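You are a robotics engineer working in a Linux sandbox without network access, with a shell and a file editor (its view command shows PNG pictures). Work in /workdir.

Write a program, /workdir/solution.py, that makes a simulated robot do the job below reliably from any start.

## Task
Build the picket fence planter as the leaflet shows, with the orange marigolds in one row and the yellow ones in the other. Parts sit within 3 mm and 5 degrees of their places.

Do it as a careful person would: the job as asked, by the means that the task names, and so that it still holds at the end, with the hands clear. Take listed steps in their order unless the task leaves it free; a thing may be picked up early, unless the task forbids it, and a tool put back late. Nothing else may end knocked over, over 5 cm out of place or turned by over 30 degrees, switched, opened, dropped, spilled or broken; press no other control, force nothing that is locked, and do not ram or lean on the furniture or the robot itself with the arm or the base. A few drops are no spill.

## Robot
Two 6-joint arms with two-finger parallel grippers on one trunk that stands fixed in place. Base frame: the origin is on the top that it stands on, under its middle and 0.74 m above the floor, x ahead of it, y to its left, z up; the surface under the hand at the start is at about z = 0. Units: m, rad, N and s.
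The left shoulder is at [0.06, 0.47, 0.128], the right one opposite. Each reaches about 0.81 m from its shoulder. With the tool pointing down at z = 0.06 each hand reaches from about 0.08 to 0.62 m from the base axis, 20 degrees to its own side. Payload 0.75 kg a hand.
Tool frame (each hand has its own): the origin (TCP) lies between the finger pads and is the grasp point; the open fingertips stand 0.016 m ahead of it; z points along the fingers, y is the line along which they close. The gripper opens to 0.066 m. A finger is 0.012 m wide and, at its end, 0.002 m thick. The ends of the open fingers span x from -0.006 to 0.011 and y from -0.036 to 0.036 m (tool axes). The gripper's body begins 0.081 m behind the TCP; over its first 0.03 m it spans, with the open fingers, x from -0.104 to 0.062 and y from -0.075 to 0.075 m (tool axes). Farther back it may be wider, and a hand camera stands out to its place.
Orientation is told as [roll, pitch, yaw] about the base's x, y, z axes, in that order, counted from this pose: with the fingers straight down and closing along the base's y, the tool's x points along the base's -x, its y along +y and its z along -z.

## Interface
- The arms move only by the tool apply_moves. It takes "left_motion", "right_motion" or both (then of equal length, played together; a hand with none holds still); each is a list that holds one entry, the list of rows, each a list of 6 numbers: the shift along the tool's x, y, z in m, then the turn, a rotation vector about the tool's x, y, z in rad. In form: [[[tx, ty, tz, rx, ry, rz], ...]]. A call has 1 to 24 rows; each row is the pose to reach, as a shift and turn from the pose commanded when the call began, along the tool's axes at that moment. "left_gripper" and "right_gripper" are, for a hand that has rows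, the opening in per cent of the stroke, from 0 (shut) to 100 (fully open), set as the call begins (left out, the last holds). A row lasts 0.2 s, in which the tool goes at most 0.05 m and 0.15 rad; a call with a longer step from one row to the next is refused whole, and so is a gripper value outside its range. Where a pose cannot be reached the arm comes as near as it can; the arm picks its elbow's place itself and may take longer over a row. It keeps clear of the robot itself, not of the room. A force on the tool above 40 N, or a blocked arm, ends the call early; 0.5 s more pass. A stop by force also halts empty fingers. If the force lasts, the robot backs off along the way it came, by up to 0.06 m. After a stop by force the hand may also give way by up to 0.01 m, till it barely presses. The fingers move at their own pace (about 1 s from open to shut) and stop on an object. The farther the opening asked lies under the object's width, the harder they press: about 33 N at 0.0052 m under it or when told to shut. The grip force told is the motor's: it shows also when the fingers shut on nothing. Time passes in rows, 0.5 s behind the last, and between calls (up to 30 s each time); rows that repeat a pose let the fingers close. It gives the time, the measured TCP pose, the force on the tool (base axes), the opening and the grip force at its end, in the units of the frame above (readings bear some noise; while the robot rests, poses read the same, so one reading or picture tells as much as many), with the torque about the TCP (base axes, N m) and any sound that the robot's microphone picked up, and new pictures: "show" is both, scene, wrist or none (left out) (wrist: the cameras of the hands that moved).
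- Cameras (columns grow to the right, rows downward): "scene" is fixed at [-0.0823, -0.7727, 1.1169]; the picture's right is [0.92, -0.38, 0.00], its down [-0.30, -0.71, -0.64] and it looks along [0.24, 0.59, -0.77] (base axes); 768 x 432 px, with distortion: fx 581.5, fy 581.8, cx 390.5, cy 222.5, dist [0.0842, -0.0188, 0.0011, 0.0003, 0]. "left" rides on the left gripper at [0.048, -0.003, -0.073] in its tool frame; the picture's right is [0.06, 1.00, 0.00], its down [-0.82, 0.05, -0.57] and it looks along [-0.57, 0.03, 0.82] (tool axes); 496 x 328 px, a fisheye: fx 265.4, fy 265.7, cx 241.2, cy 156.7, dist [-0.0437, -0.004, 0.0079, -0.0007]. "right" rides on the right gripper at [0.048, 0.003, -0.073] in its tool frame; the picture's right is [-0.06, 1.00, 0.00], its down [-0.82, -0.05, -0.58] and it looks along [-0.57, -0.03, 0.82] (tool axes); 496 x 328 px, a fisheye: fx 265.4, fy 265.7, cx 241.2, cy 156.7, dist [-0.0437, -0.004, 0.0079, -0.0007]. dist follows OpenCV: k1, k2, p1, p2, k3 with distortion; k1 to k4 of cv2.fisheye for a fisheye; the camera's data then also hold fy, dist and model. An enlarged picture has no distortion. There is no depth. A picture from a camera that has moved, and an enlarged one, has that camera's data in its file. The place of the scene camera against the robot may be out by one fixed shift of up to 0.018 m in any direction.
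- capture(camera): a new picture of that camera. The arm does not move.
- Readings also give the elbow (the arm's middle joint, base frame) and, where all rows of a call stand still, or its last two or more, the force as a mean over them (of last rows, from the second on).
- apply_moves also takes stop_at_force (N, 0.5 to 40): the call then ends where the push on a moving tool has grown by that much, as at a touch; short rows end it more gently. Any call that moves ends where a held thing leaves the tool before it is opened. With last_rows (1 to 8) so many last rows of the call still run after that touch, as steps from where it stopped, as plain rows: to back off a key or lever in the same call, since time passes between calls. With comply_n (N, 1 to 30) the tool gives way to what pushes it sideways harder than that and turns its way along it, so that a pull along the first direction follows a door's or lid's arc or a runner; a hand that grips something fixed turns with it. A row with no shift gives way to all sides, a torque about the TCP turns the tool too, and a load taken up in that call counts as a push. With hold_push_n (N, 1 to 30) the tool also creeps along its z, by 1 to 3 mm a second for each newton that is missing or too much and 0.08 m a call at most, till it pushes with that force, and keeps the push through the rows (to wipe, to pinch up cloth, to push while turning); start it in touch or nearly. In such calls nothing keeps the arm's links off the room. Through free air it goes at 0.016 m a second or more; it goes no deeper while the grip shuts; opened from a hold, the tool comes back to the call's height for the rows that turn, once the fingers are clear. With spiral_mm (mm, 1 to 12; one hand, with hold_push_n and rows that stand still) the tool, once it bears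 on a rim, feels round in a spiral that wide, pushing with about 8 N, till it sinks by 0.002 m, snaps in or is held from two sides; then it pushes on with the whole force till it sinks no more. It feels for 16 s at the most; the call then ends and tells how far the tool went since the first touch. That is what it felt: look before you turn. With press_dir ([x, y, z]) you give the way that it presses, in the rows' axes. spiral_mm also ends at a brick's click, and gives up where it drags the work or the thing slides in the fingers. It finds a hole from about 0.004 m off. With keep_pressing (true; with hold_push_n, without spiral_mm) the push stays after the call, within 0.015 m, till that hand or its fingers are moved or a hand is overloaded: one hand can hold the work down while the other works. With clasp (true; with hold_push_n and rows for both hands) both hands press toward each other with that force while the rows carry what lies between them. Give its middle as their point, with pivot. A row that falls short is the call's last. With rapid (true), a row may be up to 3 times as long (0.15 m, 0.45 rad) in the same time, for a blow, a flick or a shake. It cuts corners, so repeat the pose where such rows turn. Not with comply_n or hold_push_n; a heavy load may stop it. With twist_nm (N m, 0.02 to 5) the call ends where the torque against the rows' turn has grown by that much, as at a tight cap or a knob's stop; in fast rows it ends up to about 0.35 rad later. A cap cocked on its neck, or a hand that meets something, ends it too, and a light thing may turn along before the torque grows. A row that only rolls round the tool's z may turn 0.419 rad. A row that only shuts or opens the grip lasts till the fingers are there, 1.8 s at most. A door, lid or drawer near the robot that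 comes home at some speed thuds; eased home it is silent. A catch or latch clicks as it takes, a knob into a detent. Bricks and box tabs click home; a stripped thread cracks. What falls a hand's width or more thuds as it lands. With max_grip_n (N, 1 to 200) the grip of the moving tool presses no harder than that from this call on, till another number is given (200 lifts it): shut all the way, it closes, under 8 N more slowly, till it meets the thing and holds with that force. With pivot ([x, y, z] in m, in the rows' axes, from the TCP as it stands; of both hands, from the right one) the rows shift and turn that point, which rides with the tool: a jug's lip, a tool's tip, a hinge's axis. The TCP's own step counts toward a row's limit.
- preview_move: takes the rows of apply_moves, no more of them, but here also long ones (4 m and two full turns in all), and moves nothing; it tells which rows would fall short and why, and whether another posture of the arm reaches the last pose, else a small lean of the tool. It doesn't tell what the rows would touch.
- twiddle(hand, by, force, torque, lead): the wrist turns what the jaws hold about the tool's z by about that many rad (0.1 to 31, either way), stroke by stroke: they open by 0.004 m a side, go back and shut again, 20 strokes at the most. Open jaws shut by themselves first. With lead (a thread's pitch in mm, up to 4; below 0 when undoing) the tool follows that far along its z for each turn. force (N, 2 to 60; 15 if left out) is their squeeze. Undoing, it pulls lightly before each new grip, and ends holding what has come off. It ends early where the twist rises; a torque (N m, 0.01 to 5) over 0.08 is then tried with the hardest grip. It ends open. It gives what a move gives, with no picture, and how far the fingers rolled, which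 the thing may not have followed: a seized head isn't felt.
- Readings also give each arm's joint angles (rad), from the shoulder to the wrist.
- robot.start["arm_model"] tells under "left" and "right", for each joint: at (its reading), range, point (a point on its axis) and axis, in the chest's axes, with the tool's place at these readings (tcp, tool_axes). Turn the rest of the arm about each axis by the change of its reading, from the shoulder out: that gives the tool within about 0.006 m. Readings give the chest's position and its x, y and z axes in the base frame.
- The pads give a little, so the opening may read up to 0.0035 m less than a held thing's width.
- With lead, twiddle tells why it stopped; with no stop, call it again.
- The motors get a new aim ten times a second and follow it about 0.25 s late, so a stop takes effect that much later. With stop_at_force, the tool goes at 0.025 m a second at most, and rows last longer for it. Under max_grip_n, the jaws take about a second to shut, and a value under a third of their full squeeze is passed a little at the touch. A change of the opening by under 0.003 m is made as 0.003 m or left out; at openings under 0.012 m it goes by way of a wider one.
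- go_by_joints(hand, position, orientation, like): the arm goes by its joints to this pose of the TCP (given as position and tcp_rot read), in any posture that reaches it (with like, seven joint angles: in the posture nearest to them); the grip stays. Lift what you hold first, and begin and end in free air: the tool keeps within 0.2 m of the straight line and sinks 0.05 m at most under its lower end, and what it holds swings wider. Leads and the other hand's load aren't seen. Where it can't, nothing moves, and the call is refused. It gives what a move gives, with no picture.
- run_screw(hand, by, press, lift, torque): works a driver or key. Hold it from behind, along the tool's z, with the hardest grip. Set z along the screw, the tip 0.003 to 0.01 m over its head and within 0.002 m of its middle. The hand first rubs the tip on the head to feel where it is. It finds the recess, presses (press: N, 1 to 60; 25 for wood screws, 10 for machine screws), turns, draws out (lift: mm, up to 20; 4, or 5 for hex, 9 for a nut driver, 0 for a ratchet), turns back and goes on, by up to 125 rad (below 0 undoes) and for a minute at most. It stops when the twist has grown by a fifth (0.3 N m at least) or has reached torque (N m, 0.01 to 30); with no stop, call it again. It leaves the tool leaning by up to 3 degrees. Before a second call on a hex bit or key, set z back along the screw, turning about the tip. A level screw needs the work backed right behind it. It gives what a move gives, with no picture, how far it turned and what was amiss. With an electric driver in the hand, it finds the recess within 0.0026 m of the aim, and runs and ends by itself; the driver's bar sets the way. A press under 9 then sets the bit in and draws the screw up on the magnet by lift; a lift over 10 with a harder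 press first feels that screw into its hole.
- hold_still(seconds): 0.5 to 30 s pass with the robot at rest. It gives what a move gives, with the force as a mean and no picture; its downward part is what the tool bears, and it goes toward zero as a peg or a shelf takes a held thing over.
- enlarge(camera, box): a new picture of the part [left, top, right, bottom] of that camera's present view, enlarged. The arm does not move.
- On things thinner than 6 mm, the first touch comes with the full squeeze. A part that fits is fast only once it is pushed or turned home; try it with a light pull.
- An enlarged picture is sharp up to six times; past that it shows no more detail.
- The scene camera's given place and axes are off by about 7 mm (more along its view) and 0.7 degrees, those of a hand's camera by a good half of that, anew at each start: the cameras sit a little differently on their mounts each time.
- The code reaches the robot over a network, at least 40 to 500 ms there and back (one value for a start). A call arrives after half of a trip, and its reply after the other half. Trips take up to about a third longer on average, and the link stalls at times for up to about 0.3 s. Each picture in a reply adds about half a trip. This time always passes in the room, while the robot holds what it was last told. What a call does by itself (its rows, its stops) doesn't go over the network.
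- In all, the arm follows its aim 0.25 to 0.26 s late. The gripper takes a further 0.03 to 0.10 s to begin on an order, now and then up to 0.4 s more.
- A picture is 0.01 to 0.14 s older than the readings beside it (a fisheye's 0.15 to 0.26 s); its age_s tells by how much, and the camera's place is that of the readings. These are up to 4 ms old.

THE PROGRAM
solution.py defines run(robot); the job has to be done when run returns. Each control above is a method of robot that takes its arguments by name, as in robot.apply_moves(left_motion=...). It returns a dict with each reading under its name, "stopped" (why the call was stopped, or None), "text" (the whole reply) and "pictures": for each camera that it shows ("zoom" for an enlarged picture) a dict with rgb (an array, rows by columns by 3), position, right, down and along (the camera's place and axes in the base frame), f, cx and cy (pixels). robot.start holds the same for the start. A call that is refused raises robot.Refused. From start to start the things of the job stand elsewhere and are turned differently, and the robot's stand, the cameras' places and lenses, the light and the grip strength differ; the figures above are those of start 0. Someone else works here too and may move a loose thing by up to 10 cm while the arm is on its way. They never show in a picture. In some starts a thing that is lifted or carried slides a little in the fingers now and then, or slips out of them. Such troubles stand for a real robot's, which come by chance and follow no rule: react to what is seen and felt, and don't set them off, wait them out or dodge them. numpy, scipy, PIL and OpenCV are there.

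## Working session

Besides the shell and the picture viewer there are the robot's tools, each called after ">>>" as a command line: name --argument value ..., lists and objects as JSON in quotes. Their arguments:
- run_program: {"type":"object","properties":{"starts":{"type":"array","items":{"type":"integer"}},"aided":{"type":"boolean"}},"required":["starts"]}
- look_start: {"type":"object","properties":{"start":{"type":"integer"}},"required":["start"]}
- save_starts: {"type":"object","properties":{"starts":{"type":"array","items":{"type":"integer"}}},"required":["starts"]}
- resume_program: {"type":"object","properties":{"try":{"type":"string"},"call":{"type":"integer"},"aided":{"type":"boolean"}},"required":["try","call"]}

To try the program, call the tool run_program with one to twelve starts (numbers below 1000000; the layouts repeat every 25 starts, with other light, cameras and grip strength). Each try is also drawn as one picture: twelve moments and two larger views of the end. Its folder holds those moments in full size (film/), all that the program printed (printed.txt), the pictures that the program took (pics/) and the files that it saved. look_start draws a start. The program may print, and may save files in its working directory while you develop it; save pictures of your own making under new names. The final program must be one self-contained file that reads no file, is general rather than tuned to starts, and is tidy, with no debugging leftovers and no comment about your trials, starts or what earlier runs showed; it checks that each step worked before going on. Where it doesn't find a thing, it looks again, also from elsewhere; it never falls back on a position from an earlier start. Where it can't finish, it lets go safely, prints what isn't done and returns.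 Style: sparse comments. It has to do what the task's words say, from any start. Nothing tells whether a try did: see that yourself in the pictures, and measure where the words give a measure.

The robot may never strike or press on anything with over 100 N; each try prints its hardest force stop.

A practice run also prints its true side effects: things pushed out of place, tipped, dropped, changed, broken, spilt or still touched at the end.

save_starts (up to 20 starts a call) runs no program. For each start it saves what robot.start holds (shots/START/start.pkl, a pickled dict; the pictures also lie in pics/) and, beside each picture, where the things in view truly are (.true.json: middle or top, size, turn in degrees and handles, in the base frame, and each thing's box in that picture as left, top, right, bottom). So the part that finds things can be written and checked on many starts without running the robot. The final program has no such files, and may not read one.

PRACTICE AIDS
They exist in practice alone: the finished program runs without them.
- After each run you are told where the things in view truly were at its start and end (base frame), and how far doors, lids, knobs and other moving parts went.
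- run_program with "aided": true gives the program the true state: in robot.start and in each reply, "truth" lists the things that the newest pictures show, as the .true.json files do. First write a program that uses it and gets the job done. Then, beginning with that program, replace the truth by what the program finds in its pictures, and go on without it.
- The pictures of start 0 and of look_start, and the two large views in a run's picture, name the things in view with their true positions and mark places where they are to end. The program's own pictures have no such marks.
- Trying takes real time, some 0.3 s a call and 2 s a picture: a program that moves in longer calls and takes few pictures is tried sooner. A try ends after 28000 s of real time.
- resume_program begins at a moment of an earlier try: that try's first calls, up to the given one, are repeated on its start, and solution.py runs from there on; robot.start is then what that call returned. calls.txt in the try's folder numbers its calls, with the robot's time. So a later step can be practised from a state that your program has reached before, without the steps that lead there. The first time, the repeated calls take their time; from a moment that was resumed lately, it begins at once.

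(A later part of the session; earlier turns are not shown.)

>>> run_program --starts '[0,1,2,3,5,9,12,13]' --aided true

```text
start 0: the program ran to its end; ended at 1528 s after 907 calls; force stops 0; side effects: none; picture: runs/025_start0/film.png
truly, at the start (base frame, m): planter base middle [0.284, -0.042, 0.035], turned -86.0 degrees; stem block middle [0.423, -0.112, 0.018], turned -125.0 degrees; long fence panel middle [0.17, 0.284, 0.043], turned -78.0 degrees; long fence panel middle [0.225, 0.295, 0.043], turned -78.0 degrees; short fence panel middle [0.302, -0.362, 0.043], turned -99.0 degrees; short fence panel middle [0.357, -0.371, 0.043], turned -99.0 degrees; plastic marigold middle [0.435, 0.203, 0.012], turned -24.0 degrees; plastic marigold middle [0.333, 0.332, 0.01], turned 48.0 degrees; plastic marigold middle [0.425, -0.004, 0.011], turned 156.0 degrees; plastic marigold middle [0.157, -0.287, 0.011], turned -119.0 degrees; plastic marigold middle [0.103, -0.039, 0.011], turned -169.0 degrees; plastic marigold middle [0.402, -0.249, 0.01], turned 142.0 degrees; flower stand middle [0.245, 0.115, 0.02], turned 0.0 degrees; flower stand middle [0.245, -0.215, 0.02], turned 0.0 degrees; long panel holder middle [0.197, 0.29, 0.01], turned -78.0 degrees; leaflet middle [0.605, -0.053, 0.133], turned -90.0 degrees
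truly, at the end (base frame, m): planter base middle [0.206, -0.028, 0.035], turned -86.0 degrees; stem block middle [0.206, -0.028, 0.03], turned 94.0 degrees; long fence panel middle [0.164, -0.032, 0.047], turned -86.0 degrees; long fence panel middle [0.247, -0.025, 0.047], turned -86.0 degrees; short fence panel middle [0.212, -0.116, 0.047], turned -176.0 degrees; short fence panel middle [0.2, 0.059, 0.047], turned -176.0 degrees; plastic marigold middle [0.226, -0.091, 0.067], turned -53.0 degrees; plastic marigold middle [0.183, 0.03, 0.082], turned 65.0 degrees; plastic marigold middle [0.219, 0.008, 0.067], turned -54.0 degrees; plastic marigold middle [0.188, -0.014, 0.082], turned 138.0 degrees; plastic marigold middle [0.222, -0.039, 0.067], turned 20.0 degrees; plastic marigold middle [0.19, -0.064, 0.082], turned 106.0 degrees; short panel holder middle [0.33, -0.366, 0.01], turned -99.0 degrees; long panel holder middle [0.198, 0.29, 0.01], turned -78.0 degrees; flower stand middle [0.245, -0.215, 0.02], turned 0.0 degrees; stock carton middle [0.62, -0.57, 0.055], turned -93.0 degrees
Setback: the two cameras do not agree on where the base and the stem block are

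start 1: the program ran to its end; ended at 1529 s after 922 calls; force stops 0; side effects: none; picture: runs/025_start1/film.png
truly, at the start (base frame, m): planter base middle [0.454, -0.055, 0.035], turned 44.0 degrees; stem block middle [0.233, -0.079, 0.018], turned -15.0 degrees; long fence panel middle [0.47, 0.277, 0.043], turned -66.0 degrees; long fence panel middle [0.521, 0.299, 0.043], turned -66.0 degrees; short fence panel middle [0.354, -0.359, 0.043], turned -98.0 degrees; short fence panel middle [0.409, -0.366, 0.043], turned -98.0 degrees; plastic marigold middle [0.12, 0.051, 0.011], turned 158.0 degrees; plastic marigold middle [0.251, 0.038, 0.01], turned 67.0 degrees; plastic marigold middle [0.471, 0.111, 0.033], turned -98.0 degrees; plastic marigold middle [0.508, -0.231, 0.01], turned -163.0 degrees; plastic marigold middle [0.517, -0.285, 0.011], turned 23.0 degrees; plastic marigold middle [0.159, -0.212, 0.011], turned 57.0 degrees; flower stand middle [0.345, -0.215, 0.02], turned 0.0 degrees; flower stand middle [0.345, 0.115, 0.02], turned 0.0 degrees; long panel holder middle [0.495, 0.288, 0.01], turned -66.0 degrees; short panel holder middle [0.382, -0.362, 0.01], turned -98.0 degrees
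truly, at the end (base frame, m): planter base middle [0.456, -0.053, 0.035], turned 44.0 degrees; stem block middle [0.455, -0.053, 0.03], turned 44.0 degrees; long fence panel middle [0.427, -0.022, 0.047], turned -136.0 degrees; long fence panel middle [0.485, -0.083, 0.047], turned -136.0 degrees; short fence panel middle [0.393, -0.113, 0.047], turned -46.0 degrees; short fence panel middle [0.519, 0.007, 0.047], turned 134.0 degrees; plastic marigold middle [0.488, 0.001, 0.067], turned -46.0 degrees; plastic marigold middle [0.459, -0.072, 0.082], turned 40.0 degrees; plastic marigold middle [0.455, -0.031, 0.067], turned 36.0 degrees; plastic marigold middle [0.421, -0.111, 0.082], turned 74.0 degrees; plastic marigold middle [0.418, -0.066, 0.067], turned 44.0 degrees; plastic marigold middle [0.497, -0.038, 0.082], turned 86.0 degrees; short panel holder middle [0.385, -0.362, 0.01], turned -98.0 degrees; flower stand middle [0.345, -0.215, 0.02], turned 0.0 degrees; long panel holder middle [0.496, 0.288, 0.01], turned -66.0 degrees; flower stand middle [0.345, 0.115, 0.02], turned 0.0 degrees

start 2: the program ran to its end; ended at 1687 s after 923 calls; force stops 0; side effects: none; picture: runs/025_start2/film.png
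truly, at the start (base frame, m): planter base middle [0.398, -0.065, 0.035], turned 131.0 degrees; stem block middle [0.09, -0.106, 0.018], turned -166.0 degrees; long fence panel middle [0.322, 0.26, 0.043], turned -90.0 degrees; long fence panel middle [0.378, 0.26, 0.043], turned -90.0 degrees; short fence panel middle [0.34, -0.324, 0.043], turned -89.0 degrees; short fence panel middle [0.396, -0.323, 0.043], turned -89.0 degrees; plastic marigold middle [0.145, 0.214, 0.011], turned -11.0 degrees; plastic marigold middle [0.191, 0.013, 0.01], turned -22.0 degrees; plastic marigold middle [0.478, 0.218, 0.011], turned -71.0 degrees; plastic marigold middle [0.274, -0.145, 0.01], turned 154.0 degrees; plastic marigold middle [0.471, -0.433, 0.011], turned -78.0 degrees; plastic marigold middle [0.527, -0.133, 0.01], turned 152.0 degrees; flower stand middle [0.295, 0.115, 0.02], turned 0.0 degrees; flower stand middle [0.295, -0.215, 0.02], turned 0.0 degrees; long panel holder middle [0.35, 0.26, 0.01], turned -90.0 degrees; short panel holder middle [0.368, -0.324, 0.01], turned -89.0 degrees
truly, at the end (base frame, m): planter base middle [0.407, -0.035, 0.035], turned 130.0 degrees; stem block middle [0.406, -0.035, 0.03], turned 129.0 degrees; long fence panel middle [0.374, -0.061, 0.047], turned -50.0 degrees; long fence panel middle [0.44, -0.008, 0.047], turned -50.0 degrees; short fence panel middle [0.462, -0.101, 0.047], turned -141.0 degrees; short fence panel middle [0.351, 0.032, 0.047], turned 40.0 degrees; plastic marigold middle [0.355, 0.002, 0.067], turned 58.0 degrees; plastic marigold middle [0.397, 0.002, 0.082], turned -102.0 degrees; plastic marigold middle [0.419, -0.075, 0.067], turned 88.0 degrees; plastic marigold middle [0.462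, -0.074, 0.082], turned -97.0 degrees; plastic marigold middle [0.382, -0.037, 0.067], turned 127.0 degrees; plastic marigold middle [0.428, -0.036, 0.082], turned -156.0 degrees; short panel holder middle [0.37, -0.324, 0.01], turned -89.0 degrees; long panel holder middle [0.354, 0.26, 0.01], turned -90.0 degrees; flower stand middle [0.295, -0.215, 0.02], turned 0.0 degrees; stock carton middle [0.67, -0.57, 0.055], turned -93.0 degrees
Setback: the two cameras do not agree on where the base and the stem block are

start 3: the program ran to its end; ended at 1430 s after 892 calls; force stops 0; side effects: none; picture: runs/025_start3/film.png
truly, at the start (base frame, m): planter base middle [0.4, -0.05, 0.035], turned -90.0 degrees; stem block middle [0.293, -0.055, 0.018], turned -83.0 degrees; long fence panel middle [0.283, 0.291, 0.043], turned -105.0 degrees; long fence panel middle [0.337, 0.277, 0.043], turned -105.0 degrees; short fence panel middle [0.347, -0.367, 0.043], turned -89.0 degrees; short fence panel middle [0.403, -0.366, 0.043], turned -89.0 degrees; plastic marigold middle [0.19, -0.085, 0.012], turned -53.0 degrees; plastic marigold middle [0.6, 0.205, 0.011], turned -45.0 degrees; plastic marigold middle [0.476, -0.1, 0.018], turned 86.0 degrees; plastic marigold middle [0.237, -0.327, 0.011], turned 170.0 degrees; plastic marigold middle [0.459, -0.344, 0.02], turned 113.0 degrees; plastic marigold middle [0.408, -0.108, 0.023], turned -175.0 degrees; flower stand middle [0.345, 0.115, 0.02], turned 0.0 degrees; flower stand middle [0.371, -0.2, 0.02], turned -5.0 degrees; long panel holder middle [0.31, 0.284, 0.01], turned -105.0 degrees; short panel holder middle [0.375, -0.367, 0.01], turned -89.0 degrees
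truly, at the end (base frame, m): planter base middle [0.402, -0.051, 0.035], turned -90.0 degrees; stem block middle [0.402, -0.051, 0.03], turned 90.0 degrees; long fence panel middle [0.359, -0.051, 0.047], turned -90.0 degrees; long fence panel middle [0.444, -0.052, 0.047], turned 90.0 degrees; short fence panel middle [0.401, 0.035, 0.047], turned 180.0 degrees; short fence panel middle [0.402, -0.138, 0.047], turned 0.0 degrees; plastic marigold middle [0.387, 0.009, 0.067], turned 62.0 degrees; plastic marigold middle [0.42, -0.112, 0.082], turned 57.0 degrees; plastic marigold middle [0.387, -0.041, 0.067], turned 18.0 degrees; plastic marigold middle [0.417, -0.064, 0.082], turned 90.0 degrees; plastic marigold middle [0.386, -0.089, 0.067], turned 88.0 degrees; plastic marigold middle [0.421, -0.017, 0.082], turned -78.0 degrees; short panel holder middle [0.38, -0.367, 0.01], turned -88.0 degrees; long panel holder middle [0.309, 0.285, 0.01], turned -104.0 degrees; flower stand middle [0.371, -0.2, 0.02], turned -5.0 degrees; flower stand middle [0.345, 0.115, 0.02], turned 0.0 degrees

start 5: the program ran to its end; ended at 1282 s after 834 calls; force stops 0; side effects: none; picture: runs/025_start5/film.png
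truly, at the start (base frame, m): planter base middle [0.298, -0.054, 0.035], turned -77.0 degrees; stem block middle [0.141, -0.027, 0.018], turned -71.0 degrees; long fence panel middle [0.272, 0.26, 0.043], turned -90.0 degrees; long fence panel middle [0.328, 0.26, 0.043], turned -90.0 degrees; short fence panel middle [0.268, -0.367, 0.043], turned -88.0 degrees; short fence panel middle [0.324, -0.365, 0.043], turned -88.0 degrees; plastic marigold middle [0.205, 0.188, 0.011], turned 152.0 degrees; plastic marigold middle [0.391, 0.169, 0.011], turned 146.0 degrees; plastic marigold middle [0.126, 0.213, 0.011], turned 105.0 degrees; plastic marigold middle [0.449, -0.122, 0.011], turned 6.0 degrees; plastic marigold middle [0.337, -0.451, 0.011], turned 39.0 degrees; plastic marigold middle [0.062, -0.229, 0.01], turned -12.0 degrees; flower stand middle [0.245, 0.115, 0.02], turned 0.0 degrees; flower stand middle [0.245, -0.215, 0.02], turned 0.0 degrees; long panel holder middle [0.3, 0.26, 0.01], turned -90.0 degrees; leaflet middle [0.594, 0.038, 0.133], turned -90.0 degrees
truly, at the end (base frame, m): planter base middle [0.299, -0.053, 0.035], turned -77.0 degrees; stem block middle [0.3, -0.052, 0.03], turned 103.0 degrees; long fence panel middle [0.341, -0.044, 0.047], turned 103.0 degrees; long fence panel middle [0.259, -0.063, 0.047], turned -77.0 degrees; short fence panel middle [0.28, 0.033, 0.047], turned 13.0 degrees; short fence panel middle [0.319, -0.138, 0.047], turned 13.0 degrees; plastic marigold middle [0.268, 0.003, 0.067], turned 13.0 degrees; plastic marigold middle [0.309, -0.009, 0.082], turned -47.0 degrees; plastic marigold middle [0.293, -0.091, 0.067], turned 106.0 degrees; plastic marigold middle [0.33, -0.112, 0.082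], turned -171.0 degrees; plastic marigold middle [0.282, -0.042, 0.067], turned 109.0 degrees; plastic marigold middle [0.321, -0.057, 0.082], turned 69.0 degrees; short panel holder middle [0.302, -0.365, 0.01], turned -88.0 degrees; long panel holder middle [0.3, 0.26, 0.01], turned -90.0 degrees; flower stand middle [0.245, -0.215, 0.02], turned 0.0 degrees; stock carton middle [0.62, -0.57, 0.055], turned -93.0 degrees
Setback: the short panel does not go in

start 9: the program ran to its end; ended at 1495 s after 845 calls; force stops 0; side effects: none; picture: runs/025_start9/film.png
truly, at the start (base frame, m): planter base middle [0.347, 0.012, 0.035], turned -89.0 degrees; stem block middle [0.223, -0.004, 0.018], turned -71.0 degrees; long fence panel middle [0.411, 0.358, 0.043], turned -114.0 degrees; long fence panel middle [0.462, 0.334, 0.043], turned -114.0 degrees; short fence panel middle [0.444, -0.299, 0.043], turned -89.0 degrees; short fence panel middle [0.5, -0.297, 0.043], turned -89.0 degrees; plastic marigold middle [0.269, 0.169, 0.091], turned 44.0 degrees; plastic marigold middle [0.472, -0.018, 0.011], turned -152.0 degrees; plastic marigold middle [0.225, 0.302, 0.011], turned 80.0 degrees; plastic marigold middle [0.287, -0.364, 0.011], turned 127.0 degrees; plastic marigold middle [0.305, -0.259, 0.011], turned -104.0 degrees; plastic marigold middle [0.476, -0.136, 0.011], turned -165.0 degrees; flower stand middle [0.295, -0.165, 0.02], turned 0.0 degrees; flower stand middle [0.285, 0.171, 0.02], turned 7.0 degrees; short panel holder middle [0.472, -0.298, 0.01], turned -89.0 degrees; long panel holder middle [0.436, 0.346, 0.01], turned -114.0 degrees
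truly, at the end (base frame, m): planter base middle [0.349, 0.007, 0.035], turned -89.0 degrees; stem block middle [0.349, 0.007, 0.03], turned 90.0 degrees; long fence panel middle [0.308, 0.007, 0.047], turned 91.0 degrees; long fence panel middle [0.392, 0.007, 0.047], turned -89.0 degrees; short fence panel middle [0.35, -0.08, 0.047], turned -179.0 degrees; short fence panel middle [0.348, 0.094, 0.047], turned -179.0 degrees; plastic marigold middle [0.333, -0.033, 0.067], turned -146.0 degrees; plastic marigold middle [0.367, 0.047, 0.082], turned -62.0 degrees; plastic marigold middle [0.334, 0.068, 0.067], turned 90.0 degrees; plastic marigold middle [0.368, -0.008, 0.082], turned 87.0 degrees; plastic marigold middle [0.333, 0.018, 0.067], turned 75.0 degrees; plastic marigold middle [0.366, -0.059, 0.082], turned -173.0 degrees; long panel holder middle [0.435, 0.346, 0.01], turned -115.0 degrees; short panel holder middle [0.473, -0.298, 0.01], turned -89.0 degrees; flower stand middle [0.285, 0.171, 0.02], turned 7.0 degrees; flower stand middle [0.295, -0.165, 0.02], turned 0.0 degrees

start 12: the program ran to its end; ended at 1550 s after 856 calls; force stops 0; side effects: none; picture: runs/025_start12/film.png
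truly, at the start (base frame, m): planter base middle [0.4, -0.15, 0.035], turned -90.0 degrees; stem block middle [0.28, -0.136, 0.018], turned -92.0 degrees; long fence panel middle [0.424, 0.2, 0.043], turned -85.0 degrees; long fence panel middle [0.48, 0.205, 0.043], turned -85.0 degrees; short fence panel middle [0.308, -0.468, 0.043], turned -96.0 degrees; short fence panel middle [0.364, -0.474, 0.043], turned -96.0 degrees; plastic marigold middle [0.227, 0.095, 0.012], turned 116.0 degrees; plastic marigold middle [0.498, -0.1, 0.016], turned 67.0 degrees; plastic marigold middle [0.514, 0.014, 0.011], turned 70.0 degrees; plastic marigold middle [0.147, -0.181, 0.011], turned -158.0 degrees; plastic marigold middle [0.533, -0.427, 0.011], turned 89.0 degrees; plastic marigold middle [0.372, -0.266, 0.01], turned 108.0 degrees; flower stand middle [0.345, 0.015, 0.02], turned 0.0 degrees; long panel holder middle [0.452, 0.203, 0.01], turned -85.0 degrees; flower stand middle [0.337, -0.318, 0.02], turned -1.0 degrees; short panel holder middle [0.336, -0.471, 0.01], turned -96.0 degrees
truly, at the end (base frame, m): planter base middle [0.403, -0.149, 0.035], turned -90.0 degrees; stem block middle [0.402, -0.148, 0.03], turned 91.0 degrees; long fence panel middle [0.445, -0.149, 0.047], turned -90.0 degrees; long fence panel middle [0.361, -0.149, 0.047], turned -90.0 degrees; short fence panel middle [0.404, -0.236, 0.047], turned -180.0 degrees; short fence panel middle [0.402, -0.061, 0.047], turned 0.0 degrees; plastic marigold middle [0.386, -0.088, 0.067], turned 1.0 degrees; plastic marigold middle [0.42, -0.163, 0.082], turned 90.0 degrees; plastic marigold middle [0.386, -0.138, 0.067], turned 60.0 degrees; plastic marigold middle [0.42, -0.213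, 0.082], turned 88.0 degrees; plastic marigold middle [0.387, -0.188, 0.067], turned 74.0 degrees; plastic marigold middle [0.418, -0.113, 0.082], turned 18.0 degrees; short panel holder middle [0.34, -0.472, 0.01], turned -96.0 degrees; flower stand middle [0.337, -0.318, 0.02], turned -1.0 degrees; long panel holder middle [0.453, 0.203, 0.01], turned -86.0 degrees

start 13: the program ran to its end; ended at 1330 s after 844 calls; force stops 0; side effects: none; picture: runs/025_start13/film.png
truly, at the start (base frame, m): planter base middle [0.313, -0.066, 0.035], turned -90.0 degrees; stem block middle [0.191, -0.032, 0.018], turned -101.0 degrees; long fence panel middle [0.28, 0.258, 0.043], turned -90.0 degrees; long fence panel middle [0.336, 0.259, 0.043], turned -90.0 degrees; short fence panel middle [0.212, -0.307, 0.043], turned -107.0 degrees; short fence panel middle [0.265, -0.324, 0.043], turned -107.0 degrees; plastic marigold middle [0.435, 0.152, 0.011], turned -140.0 degrees; plastic marigold middle [0.172, 0.326, 0.011], turned 7.0 degrees; plastic marigold middle [0.033, 0.11, 0.011], turned 83.0 degrees; plastic marigold middle [0.171, -0.159, 0.01], turned -51.0 degrees; plastic marigold middle [0.098, -0.092, 0.011], turned 172.0 degrees; plastic marigold middle [0.407, -0.087, 0.018], turned 109.0 degrees; long panel holder middle [0.308, 0.258, 0.01], turned -90.0 degrees; flower stand middle [0.245, 0.115, 0.02], turned 0.0 degrees; flower stand middle [0.245, -0.215, 0.02], turned 0.0 degrees; leaflet middle [0.599, -0.05, 0.133], turned -90.0 degrees
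truly, at the end (base frame, m): planter base middle [0.314, -0.066, 0.035], turned -90.0 degrees; stem block middle [0.313, -0.067, 0.03], turned 90.0 degrees; long fence panel middle [0.357, -0.067, 0.047], turned -90.0 degrees; long fence panel middle [0.273, -0.067, 0.047], turned -90.0 degrees; short fence panel middle [0.314, -0.153, 0.047], turned -180.0 degrees; short fence panel middle [0.314, 0.021, 0.047], turned 0.0 degrees; plastic marigold middle [0.297, -0.006, 0.067], turned 14.0 degrees; plastic marigold middle [0.33, -0.081, 0.082], turned 55.0 degrees; plastic marigold middle [0.298, -0.106, 0.067], turned 45.0 degrees; plastic marigold middle [0.33, -0.032, 0.082], turned 58.0 degrees; plastic marigold middle [0.294, -0.056, 0.067], turned 122.0 degrees; plastic marigold middle [0.33, -0.132, 0.082], turned 91.0 degrees; short panel holder middle [0.242, -0.316, 0.01], turned -108.0 degrees; long panel holder middle [0.309, 0.259, 0.01], turned -89.0 degrees; flower stand middle [0.245, -0.215, 0.02], turned 0.0 degrees; stock carton middle [0.62, -0.57, 0.055], turned -93.0 degrees
```

```bash
cd /workdir; for s in 0 1 2 3 5 9 12 13; do echo "== $s"; grep -h "LEAN\|NUDGE\|FINAL" runs/025_start$s/dbg.txt | sed 's/  */ /g; s/\[ /[/g; s/ \]/]/g; s/^ *[0-9]* c[0-9]* //; s/slant.*shift/sh/' | awk '/^LEAN/{sub(/ true.*/,"")} {print}' | cut -c1-150; done
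```

```text
== 0
LEAN 3[5.8 5.5] 4[-4.6 -6.3] 5[-4.7 5.]
NUDGE 3 left cost 0.0 way [-0. -1.] sh 0.4
LEAN 3[5.9 -2.1] 4[-4.7 -6.3] 5[-4.9 5.2]
NUDGE 4 left cost 0.0 way [0. 1.] sh 0.5
LEAN 3[6. -2.3] 4[-4.7 0.1] 5[-4.9 5.4]
NUDGE 5 right cost 0.0 way [-0. -1.] sh -0.1
LEAN 3[5.7 -1.7] 4[-4.8 0.1] 5[-5. -0.2]
FINAL 3[6.1 -1.7] 4[-4.8 0.6] 5[-5.1 0.6] true 3[3. -1.4]3 4[-2.7 0.5]3 5[-2.7 -1.]3
== 1
LEAN 0[6.8 -4.2] 1[-3.2 6.] 2[-2.8 -5.3]
NUDGE 0 right cost 0.0 way [-0. 1.] sh -0.7
LEAN 0[6.8 3.] 1[-3.2 6.2] 2[-2.8 -5.2]
NUDGE 0 right cost 0.0 way [0. -1.] sh 0.7
LEAN 0[6.4 -4.5] 1[-3.4 6.7] 2[-3. -4.3]
NUDGE 0 right cost 0.0 way [-0. 1.] sh 0.4
LEAN 0[6.7 0.7] 1[-3.2 6.5] 2[-2.8 -5.4]
NUDGE 1 right cost 0.0 way [0. -1.] sh 0.9
LEAN 0[6.8 0.9] 1[-3.6 -0.7] 2[-2.9 -5.4]
NUDGE 2 right cost 0.0 way [-0. 1.] sh -0.5
LEAN 0[6.7 0.9] 1[-3.7 -0.9] 2[-4.1 2.6]
FINAL 0[6.7 0.6] 1[-3.4 -1.3] 2[-4.2 2.1] true 0[2.2 0.6]3 1[-2.2 -1.1]3 2[-3.1 0.9]3
== 2
LEAN 3[-5.5 4.8] 4[-5.1 -6.6] 5[-6.1 -6.]
NUDGE 5 left cost 0.0 way [0. 1.] sh 0.1
LEAN 3[-5.8 4.8] 4[-4.9 -6.3] 5[-6.1 1.3]
NUDGE 4 left cost 0.1 way [0. 1.] sh -0.3
LEAN 3[-5.5 5.3] 4[-5.3 0.9] 5[-6. 1.9]
NUDGE 3 right cost 0.2 way [-0. -1.] sh 0.3
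LEAN 3[-6.3 -4.1] 4[-6.1 0.7] 5[-6.6 1.4]
NUDGE 3 right cost 0.2 way [0. 1.] sh -0.3
LEAN 3[-5.9 -2.] 4[-5.5 0.5] 5[-6.2 1.2]
FINAL 3[-6. -1.3] 4[-5.7 0.8] 5[-6.3 1.6] true 3[-3.1 -1.5]3 4[-2.1 1.]3 5[-3.1 1.2]3
== 3
LEAN 0[-5.5 -5.2] 1[-1.3 -6.] 2[5.3 -5.3]
NUDGE 0 right cost 0.0 way [-0. 1.] sh 0.3
LEAN 0[-5. 1.8] 1[-1. -5.7] 2[5.4 -5.]
NUDGE 2 right cost 0.0 way [-0. 1.] sh 0.1
LEAN 0[-4.8 2.] 1[-0.9 -5.5] 2[5.4 2.]
FINAL 0[-5.7 1.] 1[-1.1 -6.4] 2[5.5 1.] true 0[-1.5 0.5]3 1[0.5 -2.5]3 2[3.5 1.5]3
== 5
LEAN 0[6.3 7.] 1[-4.8 -4.7] 2[-4.3 -4.4]
NUDGE 0 right cost 0.0 way [-0. -1.] sh 1.3
LEAN 0[6.3 -1.8] 1[-4.8 -4.8] 2[-4.2 -4.4]
NUDGE 1 right cost 0.0 way [0. 1.] sh 0.2
LEAN 0[6.4 -1.7] 1[-5. 2.2] 2[-4.3 -4.9]
NUDGE 2 left cost 0.0 way [0. 1.] sh 0.7
LEAN 0[6.1 -2.5] 1[-5.1 2.3] 2[-5. 2.5]
FINAL 0[5.8 -2.6] 1[-5.2 2.1] 2[-4.8 2.3] true 0[2.7 -1.8]3 1[-2.9 1.8]3 2[-2.4 0.9]3
== 9
LEAN 3[-5.9 -5.1] 4[-5.6 5.4] 5[5. 4.7]
NUDGE 3 right cost 0.0 way [0. 1.] sh 0.2
LEAN 3[-5.9 1.] 4[-5.4 5.8] 5[5.3 5.1]
NUDGE 4 right cost 0.0 way [-0. -1.] sh 0.2
LEAN 3[-6.5 1.] 4[-6.1 -1.8] 5[5. 4.8]
NUDGE 5 left cost 0.0 way [-0. -1.] sh 0.7
LEAN 3[-6. 1.7] 4[-5.8 -1.7] 5[5. -1.4]
FINAL 3[-6. 1.8] 4[-5.8 -1.1] 5[4.9 -0.6] true 3[-3.5 0.5]3 4[-2.5 -1.5]3 5[2.5 -0.5]3
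== 12
LEAN 0[4.7 6.] 1[4.6 6.] 2[4.6 5.9]
NUDGE 0 right cost 0.0 way [0. -1.] sh -0.0
LEAN 0[4.4 -2.2] 1[4.4 5.6] 2[4.7 5.4]
NUDGE 1 right cost 0.0 way [0. -1.] sh -0.2
LEAN 0[4.5 -1.4] 1[4.6 -0.2] 2[4.7 5.3]
NUDGE 2 right cost 0.0 way [0. -1.] sh -0.3
LEAN 0[4.7 -1.3] 1[4.6 0.2] 2[4.7 -2.5]
FINAL 0[4.6 -2.] 1[4.6 -0.4] 2[4.6 -2.5] true 0[2.8 -0.6]3 1[2.8 0.2]3 2[2.8 -0.9]3
== 13
LEAN 0[6.1 6.4] 1[4. 6.1] 2[6.1 5.7]
NUDGE 0 right cost 0.0 way [0. -1.] sh -0.1
LEAN 0[6.1 -0.6] 1[4.2 6.2] 2[6.2 5.7]
NUDGE 1 right cost 0.0 way [0. -1.] sh -0.2
LEAN 0[6. -0.7] 1[4.8 -1.4] 2[6.1 5.7]
NUDGE 2 right cost 0.0 way [0. -1.] sh 0.4
LEAN 0[6.1 -0.7] 1[4.7 -0.9] 2[6.3 -1.3]
FINAL 0[6. -1.] 1[4.7 -0.9] 2[6.1 -0.9] true 0[2.5 -0.5]3 1[1.5 -0.5]2 2[2.5 -0.5]3
```

```bash
cd /workdir; cat src/a_geom.py; sed -n 1,58p src/c_parts.py; sed -n 150,200p src/c_parts.py
```

```text
"""Builds the picket fence planter with two arms, guided by the hand cameras."""
import itertools
from collections import namedtuple
from functools import cache, cached_property

import cv2
import numpy as np
from scipy import ndimage
from scipy.optimize import least_squares
from scipy.spatial import ConvexHull
from scipy.spatial.transform import Rotation

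PI = np.pi
MM = 0.001
DEG = PI / 180
EX, EY, EZ = np.eye(3)
DOWN = np.diag([-1.0, 1.0, -1.0])
PIXEL_ORIGIN = 0.5
norm = np.linalg.norm
Fit = namedtuple("Fit", "pose info share count")
Sight = namedtuple("Sight", "view camera blockers")
rng = np.random.default_rng(0)


# ---------------------------------------------------------------- geometry

def vec(*values):
    return np.array(values, float)


def unit(v):
    return v / (norm(v, axis=-1, keepdims=True) + 1e-12)


def cross(a, b):
    return a[..., [1, 2, 0]] * b[..., [2, 0, 1]] - a[..., [2, 0, 1]] * b[..., [1, 2, 0]]


def wrap(angle, period=2 * PI):
    return (angle + period / 2) % period - period / 2


def rot(v):
    return cv2.Rodrigues(np.array(v, float))[0]


def rotvec(R):
    return Rotation.from_matrix(R).as_rotvec()


def pose(p=(0, 0, 0), R=None):
    T = np.eye(4)
    T[:3, 3] = p
    if R is not None:
        T[:3, :3] = R
    return T


def flat(x, y, yaw, z=0.0):
    return pose((x, y, z), rot(EZ * yaw))


def yaw_of(T):
    return np.arctan2(T[1, 0], T[0, 0])


def heading(yaw):
    return vec(np.cos(yaw), np.sin(yaw), 0)


def circle(count):
    return np.array([heading(2 * PI * k / count) for k in range(count)])


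def inv(T):
    return pose(-T[:3, :3].T @ T[:3, 3], T[:3, :3].T)


def place(T, points):
    return np.asarray(points) @ T[:3, :3].T + T[:3, 3]


def twist(x):
    return pose(x[:3], rot(x[3:6]))


def untwist(T):
    return np.r_[T[:3, 3], rotvec(T[:3, :3])]


def adjoint(T):
    """Takes a small motion told in the axes of T to the axes that T is told in."""
    A = np.kron(np.eye(2), T[:3, :3])
    A[:3, 3:] = cross(T[:3, 3], T[:3, :3].T).T
    return A


def shifted(T, by):
    return pose(T[:3, 3] + by, T[:3, :3])


def backed(T, by):
    return T @ pose(-by * EZ)


def blend(A, B, s):
    return A @ twist(untwist(inv(A) @ B) * s)


def swing(a, b):
    """The least rotation that takes direction a to direction b."""
    axis = cross(a, b)
    return rot(unit(axis) * np.arctan2(norm(axis), a @ b))


def frame(z, x):
    z = unit(z)
    y = unit(cross(z, x))
    return np.column_stack([cross(y, z), y, z])


class Chain:
    """Waist, shoulder, elbow and a spherical wrist."""
    JOINTS = [0, 1, 3, 4, 5, 6]

    def __init__(self, model, chest):
        points = np.array(model["point"]) + chest
        mirror = model["axis"][0][2]
        self.limits = np.array(model["range"])[self.JOINTS]
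        self.shoulder = points[1]
        upper = points[3] - points[1]
        self.upper = norm(upper)
        self.fore = norm(points[5] - points[3])
        self.hand = norm(np.array(model["tcp"]) + chest - points[5])
        self.crook = np.arctan2(upper @ heading(mirror * model["at"][0]), upper[2]) - model["at"][1]

    def links(self, q):
        out = heading(q[0])
        a, b = q[1] + self.crook, q[1] + q[2]
        elbow = self.shoulder + self.upper * (out * np.sin(a) + EZ * np.cos(a))
        wrist = elbow + self.fore * (out * np.sin(b) + EZ * np.cos(b))
        R = rot(EZ * q[0]) @ rot(EY * b) @ rot(EZ * q[3]) @ rot(EY * q[4]) @ rot(EZ * q[5])
        return elbow, wrist, pose(wrist + self.hand * R[:, 2], R)

    def overhang(self, q):
        return self.upper * np.sin(q[1] + self.crook) + self.fore * np.sin(q[1] + q[2])

    def forward(self, q):
        return self.links(q)[2]

    def jacobian(self, q):
        elbow, wrist, T = self.links(q)
        side, fore = heading(q[0] + PI / 2), unit(wrist - elbow)
        axes = np.array([EZ, side, side, fore, rot(fore * q[3]) @ side, T[:3, 2]])
        levers = T[:3, 3] - np.array([self.shoulder, self.shoulder, elbow, wrist, wrist, wrist])
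        return np.vstack([cross(axes, levers).T, axes.T])

    def inverse(self, T):
        """Joint angles with the wrist bent forward; out of reach, the arm is straight."""
        w = T[:3, 3] - self.hand * T[:3, 2] - self.shoulder
        cosine = np.clip((w @ w - self.upper ** 2 - self.fore ** 2) / (2 * self.upper * self.fore), -1, 1)
        bend = np.arccos(cosine)
        a = np.arctan2(np.hypot(w[0], w[1]), w[2])
        a -= np.arctan2(self.fore * np.sin(bend), self.upper + self.fore * cosine)
        waist = np.arctan2(w[1], w[0])
        M = (rot(EZ * waist) @ rot(EY * (a + bend))).T @ T[:3, :3]
        return vec(waist, a - self.crook, bend + self.crook, np.arctan2(M[1, 2], M[0, 2]),
                   np.arccos(np.clip(M[2, 2], -1, 1)), np.arctan2(M[2, 1], -M[2, 0]))


# ---------------------------------------------------------------- the kit and the hands

HOLE_RADIUS = 3 * MM
PLATE, POST, BLOCK_TOP, FINGERTIP = 12 * MM, 70 * MM, 36 * MM, 16 * MM
PICKET_PITCH = 18.7 * MM
STROKE = 66 * MM
GENTLE, FEATHER = 15, 3
HOLES = [side * vec(x, 17.5, 0) * MM + BLOCK_TOP * EZ for side in (1, -1) for x in (62.5, 12.5, -37.5)]
Grip = namedtuple("Grip", "pose width loose opening cost force", defaults=(200,))
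Kind = namedtuple("Kind", "name shape hull patches grips turns rests", defaults=((), (), (), ()))
HALF_TURNS = [flat(0, 0, 0), flat(0, 0, PI)]


class Stalk(Shape):
    """A flower, turned about z, with the tip of its stem at the origin."""
    STEM = 2.45
    CALYX = [(-39, STEM), (-33.5, 5.8), (-25.5, 7.2)]
    HEAD = [(-25.5, 7.2), (-23.7, 13.8), (-19, 17), (-14, 18.2), (-9, 17), (-5, 14), (-1.8, 9.3), (0, 3)]
    BALL = vec(18.2, 18.2, 13.5) * MM

    def __init__(self, colour, length, flatten=1.0):
        stem = np.array([(0, 0.7), (4, self.STEM), (length + self.CALYX[0][0], self.STEM)])
        parts = [stem, np.add(self.CALYX, (length, 0)), np.add(self.HEAD, (length, 0))]
        super().__init__([turned(part) for part in parts])
        self.colour, self.neck, self.heart = colour, stem[-1, 0] * MM, (length - 13.5) * MM
        rings = []
        for part, step, rough in zip(parts, (2.5, 1.5), (0, 0.2)):
            for a, b in zip(part, part[1:]):
                slope = np.arctan2(*(b - a)[::-1])
                rings += [(*p * MM, slope, rough * MM, side) for side in (1, -1)
                          for p in np.linspace(a, b, 3 + int(norm(b - a) / step))[1:-1]]
        self.rings, self.scale = np.array(rings), vec(1, flatten, 1)
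        self.features = np.vstack([np.outer(np.linspace(0, 1, 30) ** 1.4 * self.neck, EZ), self.skin(30 * MM)])
        if flatten == 1:
            self.gripped = Stalk(colour, length, 0.75)

    def outline(self, eye):
        eye = eye / self.scale
        z, r, slope, rough, side = self.rings.T[..., None]
        cosine = (r + np.tan(slope) * (eye[2] - z)) / (np.hypot(*eye[:2]) + 1e-9)
        a = np.arctan2(eye[1], eye[0]) + side * np.arccos(np.clip(cosine, -1, 1))
        out = np.hstack([np.cos(a), np.sin(a), 0 * a])
        far = (eye - self.heart * EZ) / self.BALL
        rim = circle(48) @ frame(far, vec(0.31, 0.57, 0.76)).T
        points = np.vstack([out * r + z * EZ, self.heart * EZ + unit(rim + far / (far @ far)) * self.BALL])
        along = np.vstack([side * (out * np.sin(slope) + np.cos(slope) * EZ), unit(cross(far, rim) * self.BALL)])
        seen = np.append(np.abs(cosine) < 1, [True] * len(rim)) & ~self.hides(eye, points, -0.3 * MM)
        return points[seen] * self.scale, unit(along[seen] * self.scale), np.append(rough, [0.7 * MM] * len(rim))[seen]

    def likeness(self, view, line, inward, rough):
        """How well the colours on both sides of an edge suit the flower."""
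        petals = view.mask(self.colour)
        head = sample(petals, line + 2 * inward) * (1 - 0.85 * sample(petals, line - 4 * inward))
        return np.where(rough > 0.5 * MM, head, 0.4 + 0.6 * sample(view.mask("green"), line + 2 * inward))


    return Kind(name + " panel", shape, hull, patches, grips, HALF_TURNS, box_rests(hull))


def holder_kind(name, half):
    ridges = mirrored([slab(half, y, (8, 20)) for y in ((12, 23.4), (32.5, 44))], x=(1,))
    shape = Shape([slab(half, 44, (0, 8))] + ridges)
    return Kind(name + " panel holder", shape, shape, [("wood", [slab(half, 44, 16)])])


def base_kind():
    def column(x, y, inset_x, inset_y):
        return stack((x, y, (12, 67)), (np.add(x, inset_x), np.add(y, inset_y), 70)) + (87, 42, 0)

    low, high, none = (1.4, 0), (0, -1.4), (0, 0)
    post = [column((-3.2, 8), (-3.2, 8), low, low), column((-8, -3.2), (2.55, 8), none, low),
            column((2.55, 8), (-8, -3.2), low, none), column((-8, -2.55), (-8, -2.55), high, high)]
    ribs = (mirrored([stack((60, (28.6, 31.6), (12, 13)), (60, (30, 31.6), 15))], x=(1,))
            + mirrored([stack(((75.6, 78.6), 20, (12, 13)), ((77, 78.6), 20, 15))], y=(1,)))
    plate = [slab(99.6, 54.6, (0, 12))]
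    return Kind("base", Shape(plate + mirrored(post) + ribs), Shape(plate + POST_BOXES),
                [("wood", [slab(100, 55, 12)]), ("white", mirrored([slab((79, 95), (34, 50), 62)]))])


def box_kind(name, colour, x, y, z, holes=(), grips=()):
    shape = Shape([slab(x, y, (0, z))], holes)
    return Kind(name, shape, shape, [(colour, [slab(x, y, z)])], grips, HALF_TURNS, box_rests(shape))


POST_BOXES = mirrored([slab((79, 95), (34, 50), (12, 70))])
POSTS = Shape(POST_BOXES)
BASE = base_kind()
BLOCK = box_kind("stem block", "green", 75, 28, 36, HOLES,
                 top_grips([(x, 15) for x in range(-45, 46, 15)], (56, 64, 66)) + side_grips(35, 18, (36, 50, 56)))
STAND = box_kind("flower stand", "wood", 100, 25, 40)
CARTON = box_kind("carton", "wood", 100, 70, 110)
LONG, SHORT = panel_kind("long", 8, 83.5), panel_kind("short", 3, 38.5)
LONG_HOLDER, SHORT_HOLDER = holder_kind("long", 78.5), holder_kind("short", 33.5)
ORANGE, YELLOW = flower_kind("orange", 140), flower_kind("yellow", 110)
FENCE = Shape([slab(91, 46, (12, 82))])
BLOOMS = Shape([slab(81, 36, (95, 152))])
EASEL = Shape([stack((210, 97, 0), (210, (37, 39), 265))])
LEAFLET = Kind("leaflet", EASEL, EASEL, [("white", [slab(210, (-97, 0), 0)]), ("table", [slab(210, (-120, -100), 0)])]
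               + [("table", [slab(x, (-97, -20), 0)]) for x in ((215, 240), (-240, -215))])
```

```bash
cd /workdir && cat src/b_vision.py
```

```text
# ---------------------------------------------------------------- shapes

class Shape:
    """A union of convex solids, given by their corners in millimetres."""

    def __init__(self, solids, holes=()):
        self.solids = [np.array(s, float) * MM for s in solids]
        self.holes, self.gripped = holes, self
        self.corners = np.vstack(self.solids)
        self.low, self.high = self.corners.min(axis=0), self.corners.max(axis=0)
        self.feet = self.corners[self.corners[:, 2] < self.low[2] + MM]
        self.middle = (self.low + self.high) / 2
        self.faces = []
        for corners in self.solids:
            planes = ConvexHull(corners).equations
            self.faces.append(planes[np.unique(np.round(planes, 5) + 0.0, axis=0, return_index=True)[1]])
        most = max(map(len, self.faces))
        self.planes = np.array([np.vstack([f] + [f[:1]] * (most - len(f))) for f in self.faces])

    def segments(self):
        for corners, planes in zip(self.solids, self.faces):
            on = np.abs(corners @ planes[:, :3].T + planes[:, 3]) < 1e-7
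            for i, j in itertools.combinations(range(len(corners)), 2):
                if (on[i] & on[j]).sum() >= 2:
                    yield corners[i], corners[j]

    @cache
    def skin(self, step):
        points = [self.corners]
        for corners in self.solids:
            for triangle in corners[ConvexHull(corners).simplices]:
                n = 1 + int(1.5 * np.ptp(triangle, axis=0).max() / step)
                points.append(np.array([(i, j, n - i - j) for i in range(n + 1) for j in range(n + 1 - i)]) @ triangle / n)
        points = np.vstack(points)
        return points[np.unique(np.rint(points / step) + 0.0, axis=0, return_index=True)[1]]

    @cached_property
    def features(self):
        """The points that a look at the shape should take in."""
        return self.skin(6 * MM)

    @cached_property
    def edges(self):
        points, along = [], []
        for a, b in self.segments():
            if norm(b - a) > 2.8 * MM:
                n = np.clip(int(norm(b - a) / (4 * MM)), 2, 40)
                points += list(np.linspace(a, b, n + 2)[1:-1])
                along += [unit(b - a)] * n
        points, along = np.array(points), np.array(along)
        u = unit(cross(along, vec(0.31, 0.57, 0.76)))
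        buried = sum(self.distance(points + 1e-4 * (u * np.cos(a) + cross(along, u) * np.sin(a))) < 0
                     for a in np.arange(24) * PI / 12)
        real = (buried != 12) & (buried < 23)
        out = circle(14)
        return (np.vstack([points[real]] + [hole + HOLE_RADIUS * out for hole in self.holes]),
                np.vstack([along[real]] + [cross(EZ, out)] * len(self.holes)))

    def outline(self, eye):
        """Points on the edges seen from eye, their directions and how rough they are."""
        points, along = self.edges
        seen = ~self.hides(eye, points, -2e-5)
        return points[seen], along[seen], np.zeros(seen.sum())

    def likeness(self, view, line, inward, rough):
        return 1.0

    def distance(self, points):
        """A lower bound on the distance to the shape, negative inside."""
        return (self.planes[..., :3] @ points.T + self.planes[..., 3:]).max(axis=1).min(axis=0)

    def hides(self, eye, points, grow):
        at_eye = (self.planes[..., :3] @ eye + self.planes[..., 3] - grow)[..., None].astype(np.float32)
        rate = self.planes[..., :3].astype(np.float32) @ (points - eye).T.astype(np.float32) + 1e-12
        meet = -at_eye / rate
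        enter = np.where(rate < 0, meet, 0).max(axis=1)
        leave = np.where(rate > 0, meet, 1).min(axis=1)
        return np.any(np.maximum(enter, 0) < np.minimum(leave, 1), axis=0)


def slab(x, y, z):
    """Corners of a box or rectangle; a lone x or y is a half width."""
    spans = [(-v, v) if np.isscalar(v) else v for v in (x, y)]
    return np.array(list(itertools.product(*spans, np.atleast_1d(z))), float)


def stack(*layers):
    return np.vstack([slab(*layer) for layer in layers])


def mirrored(solids, x=(1, -1), y=(1, -1)):
    return [s * (i, j, 1) for s in solids for i in x for j in y]


def turned(profile):
    return np.vstack([r * circle(8) + z * EZ for z, r in profile])


# ---------------------------------------------------------------- pictures

COLOURS = {
    "table": lambda red, blue, light: (abs(red) < 0.09) & (abs(blue) < 0.08),
    "green": lambda red, blue, light: (red < 0.0) & (blue < -0.15) & (light > 0.2),
    "wood": lambda red, blue, light: (abs(red - 0.46) < 0.14) & (abs(blue + 0.36) < 0.21) & (light > 0.35),
    "white": lambda red, blue, light: (abs(red - 0.22) < 0.09) & (abs(blue + 0.04) < 0.1) & (light > 0.7),
    "yellow": lambda red, blue, light: (abs(red - 0.42) < 0.2) & (blue < -0.7) & (light > 0.25),
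    "orange": lambda red, blue, light: (red > 0.66) & (blue < -0.3) & (light > 0.25),
}


class View:
    """One picture with its lens; points are given in the camera's frame."""

    def __init__(self, picture, cast=(0, 0)):
        rgb = picture["rgb"]
        self.size = vec(rgb.shape[1], rgb.shape[0])
        self.f = picture["f"]
        self.scale = vec(self.f, picture.get("fy", self.f))
        self.centre = vec(picture["cx"], picture["cy"]) - PIXEL_ORIGIN
        self.fisheye = picture.get("model") == "fisheye"
        self.dist = picture["dist"] if self.fisheye else np.zeros(4)
        axes = np.column_stack([picture["right"], picture["down"], picture["along"]])
        self.told = pose(picture["position"], rot(rotvec(axes)))
        self.smooth = cv2.GaussianBlur(rgb.astype(np.float32), (0, 0), 0.8)
        self.cast, self.masks = cast, {}

    def bend(self, a):
        k, s = self.dist, a * a
        return 1 + s * (k[0] + s * (k[1] + s * (k[2] + s * k[3])))

    def project(self, P):
        off = norm(P[..., :2], axis=-1, keepdims=True) + 1e-12
        depth = np.maximum(P[..., 2:], 1e-4)
        a = np.arctan2(off, depth) if self.fisheye else off / depth
        return P[..., :2] / off * a * self.bend(a) * self.scale + self.centre

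    def rays(self, pixels):
        u = (np.asarray(pixels, float) - self.centre) / self.scale
        a = off = norm(u, axis=-1, keepdims=True) + 1e-12
        for _ in range(5):
            a = off / self.bend(a)
        if not self.fisheye:
            a = np.arctan(a)
        return np.concatenate([u / off * np.sin(a), np.cos(a)], axis=-1)

    def inside(self, pixels, margin=3):
        return np.all((pixels >= margin) & (pixels <= self.size - 1 - margin), axis=-1)

    @cached_property
    def chroma(self):
        """Red and blue against green, and the brightness, all counted from the table's."""
        red, green, blue = cv2.split(np.log(self.smooth + 3))
        red, blue, light = red - green - self.cast[0], blue - green - self.cast[1], self.smooth.max(axis=2)
        table = (np.abs(red) < 0.06) & (np.abs(blue) < 0.06)
        return red, blue, light / (np.median(light[table]) if table.mean() > 0.03 else 100)

    def mask(self, colour):
        if colour not in self.masks:
            self.masks[colour] = COLOURS[colour](*self.chroma).astype(np.float32)
        return self.masks[colour]

    def table_colour(self):
        """The table is less red than the grey fingers, which fill the foot of the picture."""
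        hue, level = np.dstack(self.chroma[:2]), self.smooth[..., 1]
        foot = np.arange(len(level))[:, None] > 0.6 * len(level)
        grey = np.median(hue[foot & (level > 8) & (level < np.percentile(level[foot[:, 0]], 40))], axis=0)
        return np.median(hue[~foot & (np.abs(hue - grey - (-0.22, 0.04)).max(axis=2) < 0.12)], axis=0)

    def blobs(self, colour, thinnest):
        mask = cv2.morphologyEx(self.mask(colour).astype(np.uint8), cv2.MORPH_OPEN, np.ones((thinnest, thinnest)))
        return [c[:, 0] for c in cv2.findContours(mask, cv2.RETR_EXTERNAL, cv2.CHAIN_APPROX_NONE)[0]]


def sample(image, pixels):
    """Values at an (n, m, 2) array of pixel places."""
    return cv2.remap(image, pixels.astype(np.float32), None, cv2.INTER_LINEAR, borderMode=cv2.BORDER_REPLICATE)


def in_sight(sight, points):
    """Which points lie in the picture with no blocker, given as (shape, pose, margin), in front."""
    seen = sight.view.inside(sight.view.project(place(inv(sight.camera), points)), 4)
    for shape, at, grow in sight.blockers:
        if seen.any():
            back = inv(at)
            seen[seen] = ~shape.hides(place(back, sight.camera[:3, 3]), place(back, points[seen]), grow)
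    return seen


def edge_frames(sight, shape, T):
    """For each edge point in sight: its pixel, its normal and how it moves with the pose."""
    view, local = sight.view, inv(sight.camera) @ T
    points, along, rough = shape.outline(inv(local)[:3, 3])
    P, D = place(local, points), along @ local[:3, :3].T
    keep = in_sight(sight, place(T, points)) & (norm(cross(unit(P), D), axis=1) > 0.25)
    points, P, D = points[keep], P[keep], D[keep]
    across = unit(cross(P, D))
    pixels = view.project(P)
    normal = unit(view.project(P + 1e-5 * D) - pixels)[:, ::-1] * (1, -1)
    gain = np.sum((view.project(P + 1e-5 * across) - pixels) * normal, axis=1) / 1e-5
    across = across @ local[:3, :3]
    return pixels, normal, rough[keep], gain[:, None] * np.hstack([across, cross(points, across)])


def edge_peaks(shape, view, pixels, normal, rough, reach):
    """Offsets and strengths of the contrast peaks across each edge point."""
    steps = np.arange(-reach - 2, reach + 3)
    line = pixels[:, None] + steps[None, :, None] * normal[:, None]
    side = (normal[:, ::-1] * (1, -1))[:, None]
    profile = sum(sample(view.smooth, line + k * side) for k in (-1.5, 0, 1.5)) / 3
    level = profile[:, 2:-2].mean(axis=2) + 40
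    slope = norm(profile[:, 2:] - profile[:, :-2], axis=2)
    a, b, c = slope[:, :-2], slope[:, 1:-1], slope[:, 2:]
    slant = norm(sample(view.smooth, line + side) - sample(view.smooth, line - side), axis=2)[:, 2:-2]
    offset = steps[2:-2] + np.clip(0.5 * (a - c) / np.minimum(a - 2 * b + c, -1e-6), -0.5, 0.5)
    strength = np.clip(((b - slant) / level - 0.02) / 0.08, 0, 1) * ((b >= a) & (b > c))
    return offset, strength * shape.likeness(view, line[:, 2:-2], normal[:, None], rough[:, None])


def measure_edges(sights, shape, T, reach):
    frames = [(s.view, *edge_frames(s, shape, T)) for s in sights]
    frames = [f for f in frames if len(f[1])]
    if sum(len(f[1]) for f in frames) < 12:
        return None
    rough, J = np.concatenate([f[3] for f in frames]), np.vstack([f[4] for f in frames])
    gain = norm(J[:, :3], axis=1)
    peaks = [edge_peaks(shape, *f[:4], int(np.clip(np.percentile(gain, 90) * reach, 4, 90))) for f in frames]
    return J, gain, rough, np.vstack([p[0] for p in peaks]), np.vstack([p[1] for p in peaks])


def search_edges(sights, shape, T, spread, reach):
    """A coarse match among random poses around T."""
    measured = measure_edges(sights, shape, T, reach)
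    if measured is None:
        return T
    J, gain, _, _, strength = (m[::1 + len(measured[0]) // 400] for m in measured)
    middle, rows = strength.shape[1] // 2 + 1, np.arange(len(J))[:, None]
    tries = rng.normal(size=(3000, 6)) @ spread.T * rng.uniform(0.2, 1.3, (3000, 1))
    for width in np.geomspace(max(reach / 7, 0.5 * MM), 0.5 * MM, 6):
        size = max(1.0, width * np.median(gain))
        tent = -np.abs(np.arange(-int(2 * size), int(2 * size) + 1))[None] / (2 * size + 1)
        near = np.pad(ndimage.grey_dilation(strength, structure=tent), ((0, 0), (1, 1)))
        score = near[rows, np.clip(np.rint(J @ tries.T).astype(int) + middle, 0, 2 * middle)].sum(axis=0)
        best = tries[np.argsort(-score)[:40]]
        metric = J.T @ J / (len(J) * size ** 2) + 9 * np.linalg.inv(spread @ spread.T)
        steps = rng.normal(size=(1200, 6)) @ np.linalg.cholesky(np.linalg.inv(metric)).T
        tries = np.vstack([best, np.repeat(best, 30, axis=0) + 0.6 * steps])
    return T @ twist(best[0])


def fit_edges(sights, shape, guess, spread, reach=6 * MM, pivot=pose()):
    """Refines a pose; returns it, its information and the share of its edges that were found."""
    spread = adjoint(pivot) * np.repeat(spread, 6 // len(spread))
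    stiff = np.linalg.inv(spread @ spread.T)
    T = search_edges(sights, shape, guess, spread, reach) if reach else guess
    for coarse in (1.2 * MM, 0.7 * MM):
        measured = measure_edges(sights, shape, T, 3 * MM)
        if measured is None:
            return Fit(guess, np.zeros((6, 6)), 0.0, 0)
        J, gain, rough, offset, strength = measured
        drift, x, rows = untwist(inv(guess) @ T), np.zeros(6), np.arange(len(J))
        for fine in np.geomspace(coarse, coarse / 2, 5):
            width = np.maximum((fine + rough) * gain, 0.6 + 0.4 * fine / MM)
            vote = strength * np.exp(-0.5 * ((offset - (J @ x)[:, None]) / width[:, None]) ** 2)
            best = vote.argmax(axis=1)
            found = vote[rows, best]
            weight = found / np.maximum(width, 1.0) ** 2
            info = J.T @ (J * weight[:, None])
            x = np.linalg.solve(info + stiff, J.T @ (weight * offset[rows, best]) - stiff @ drift)
        T = T @ twist(x)
    return Fit(T, info, found.mean(), len(found))
```

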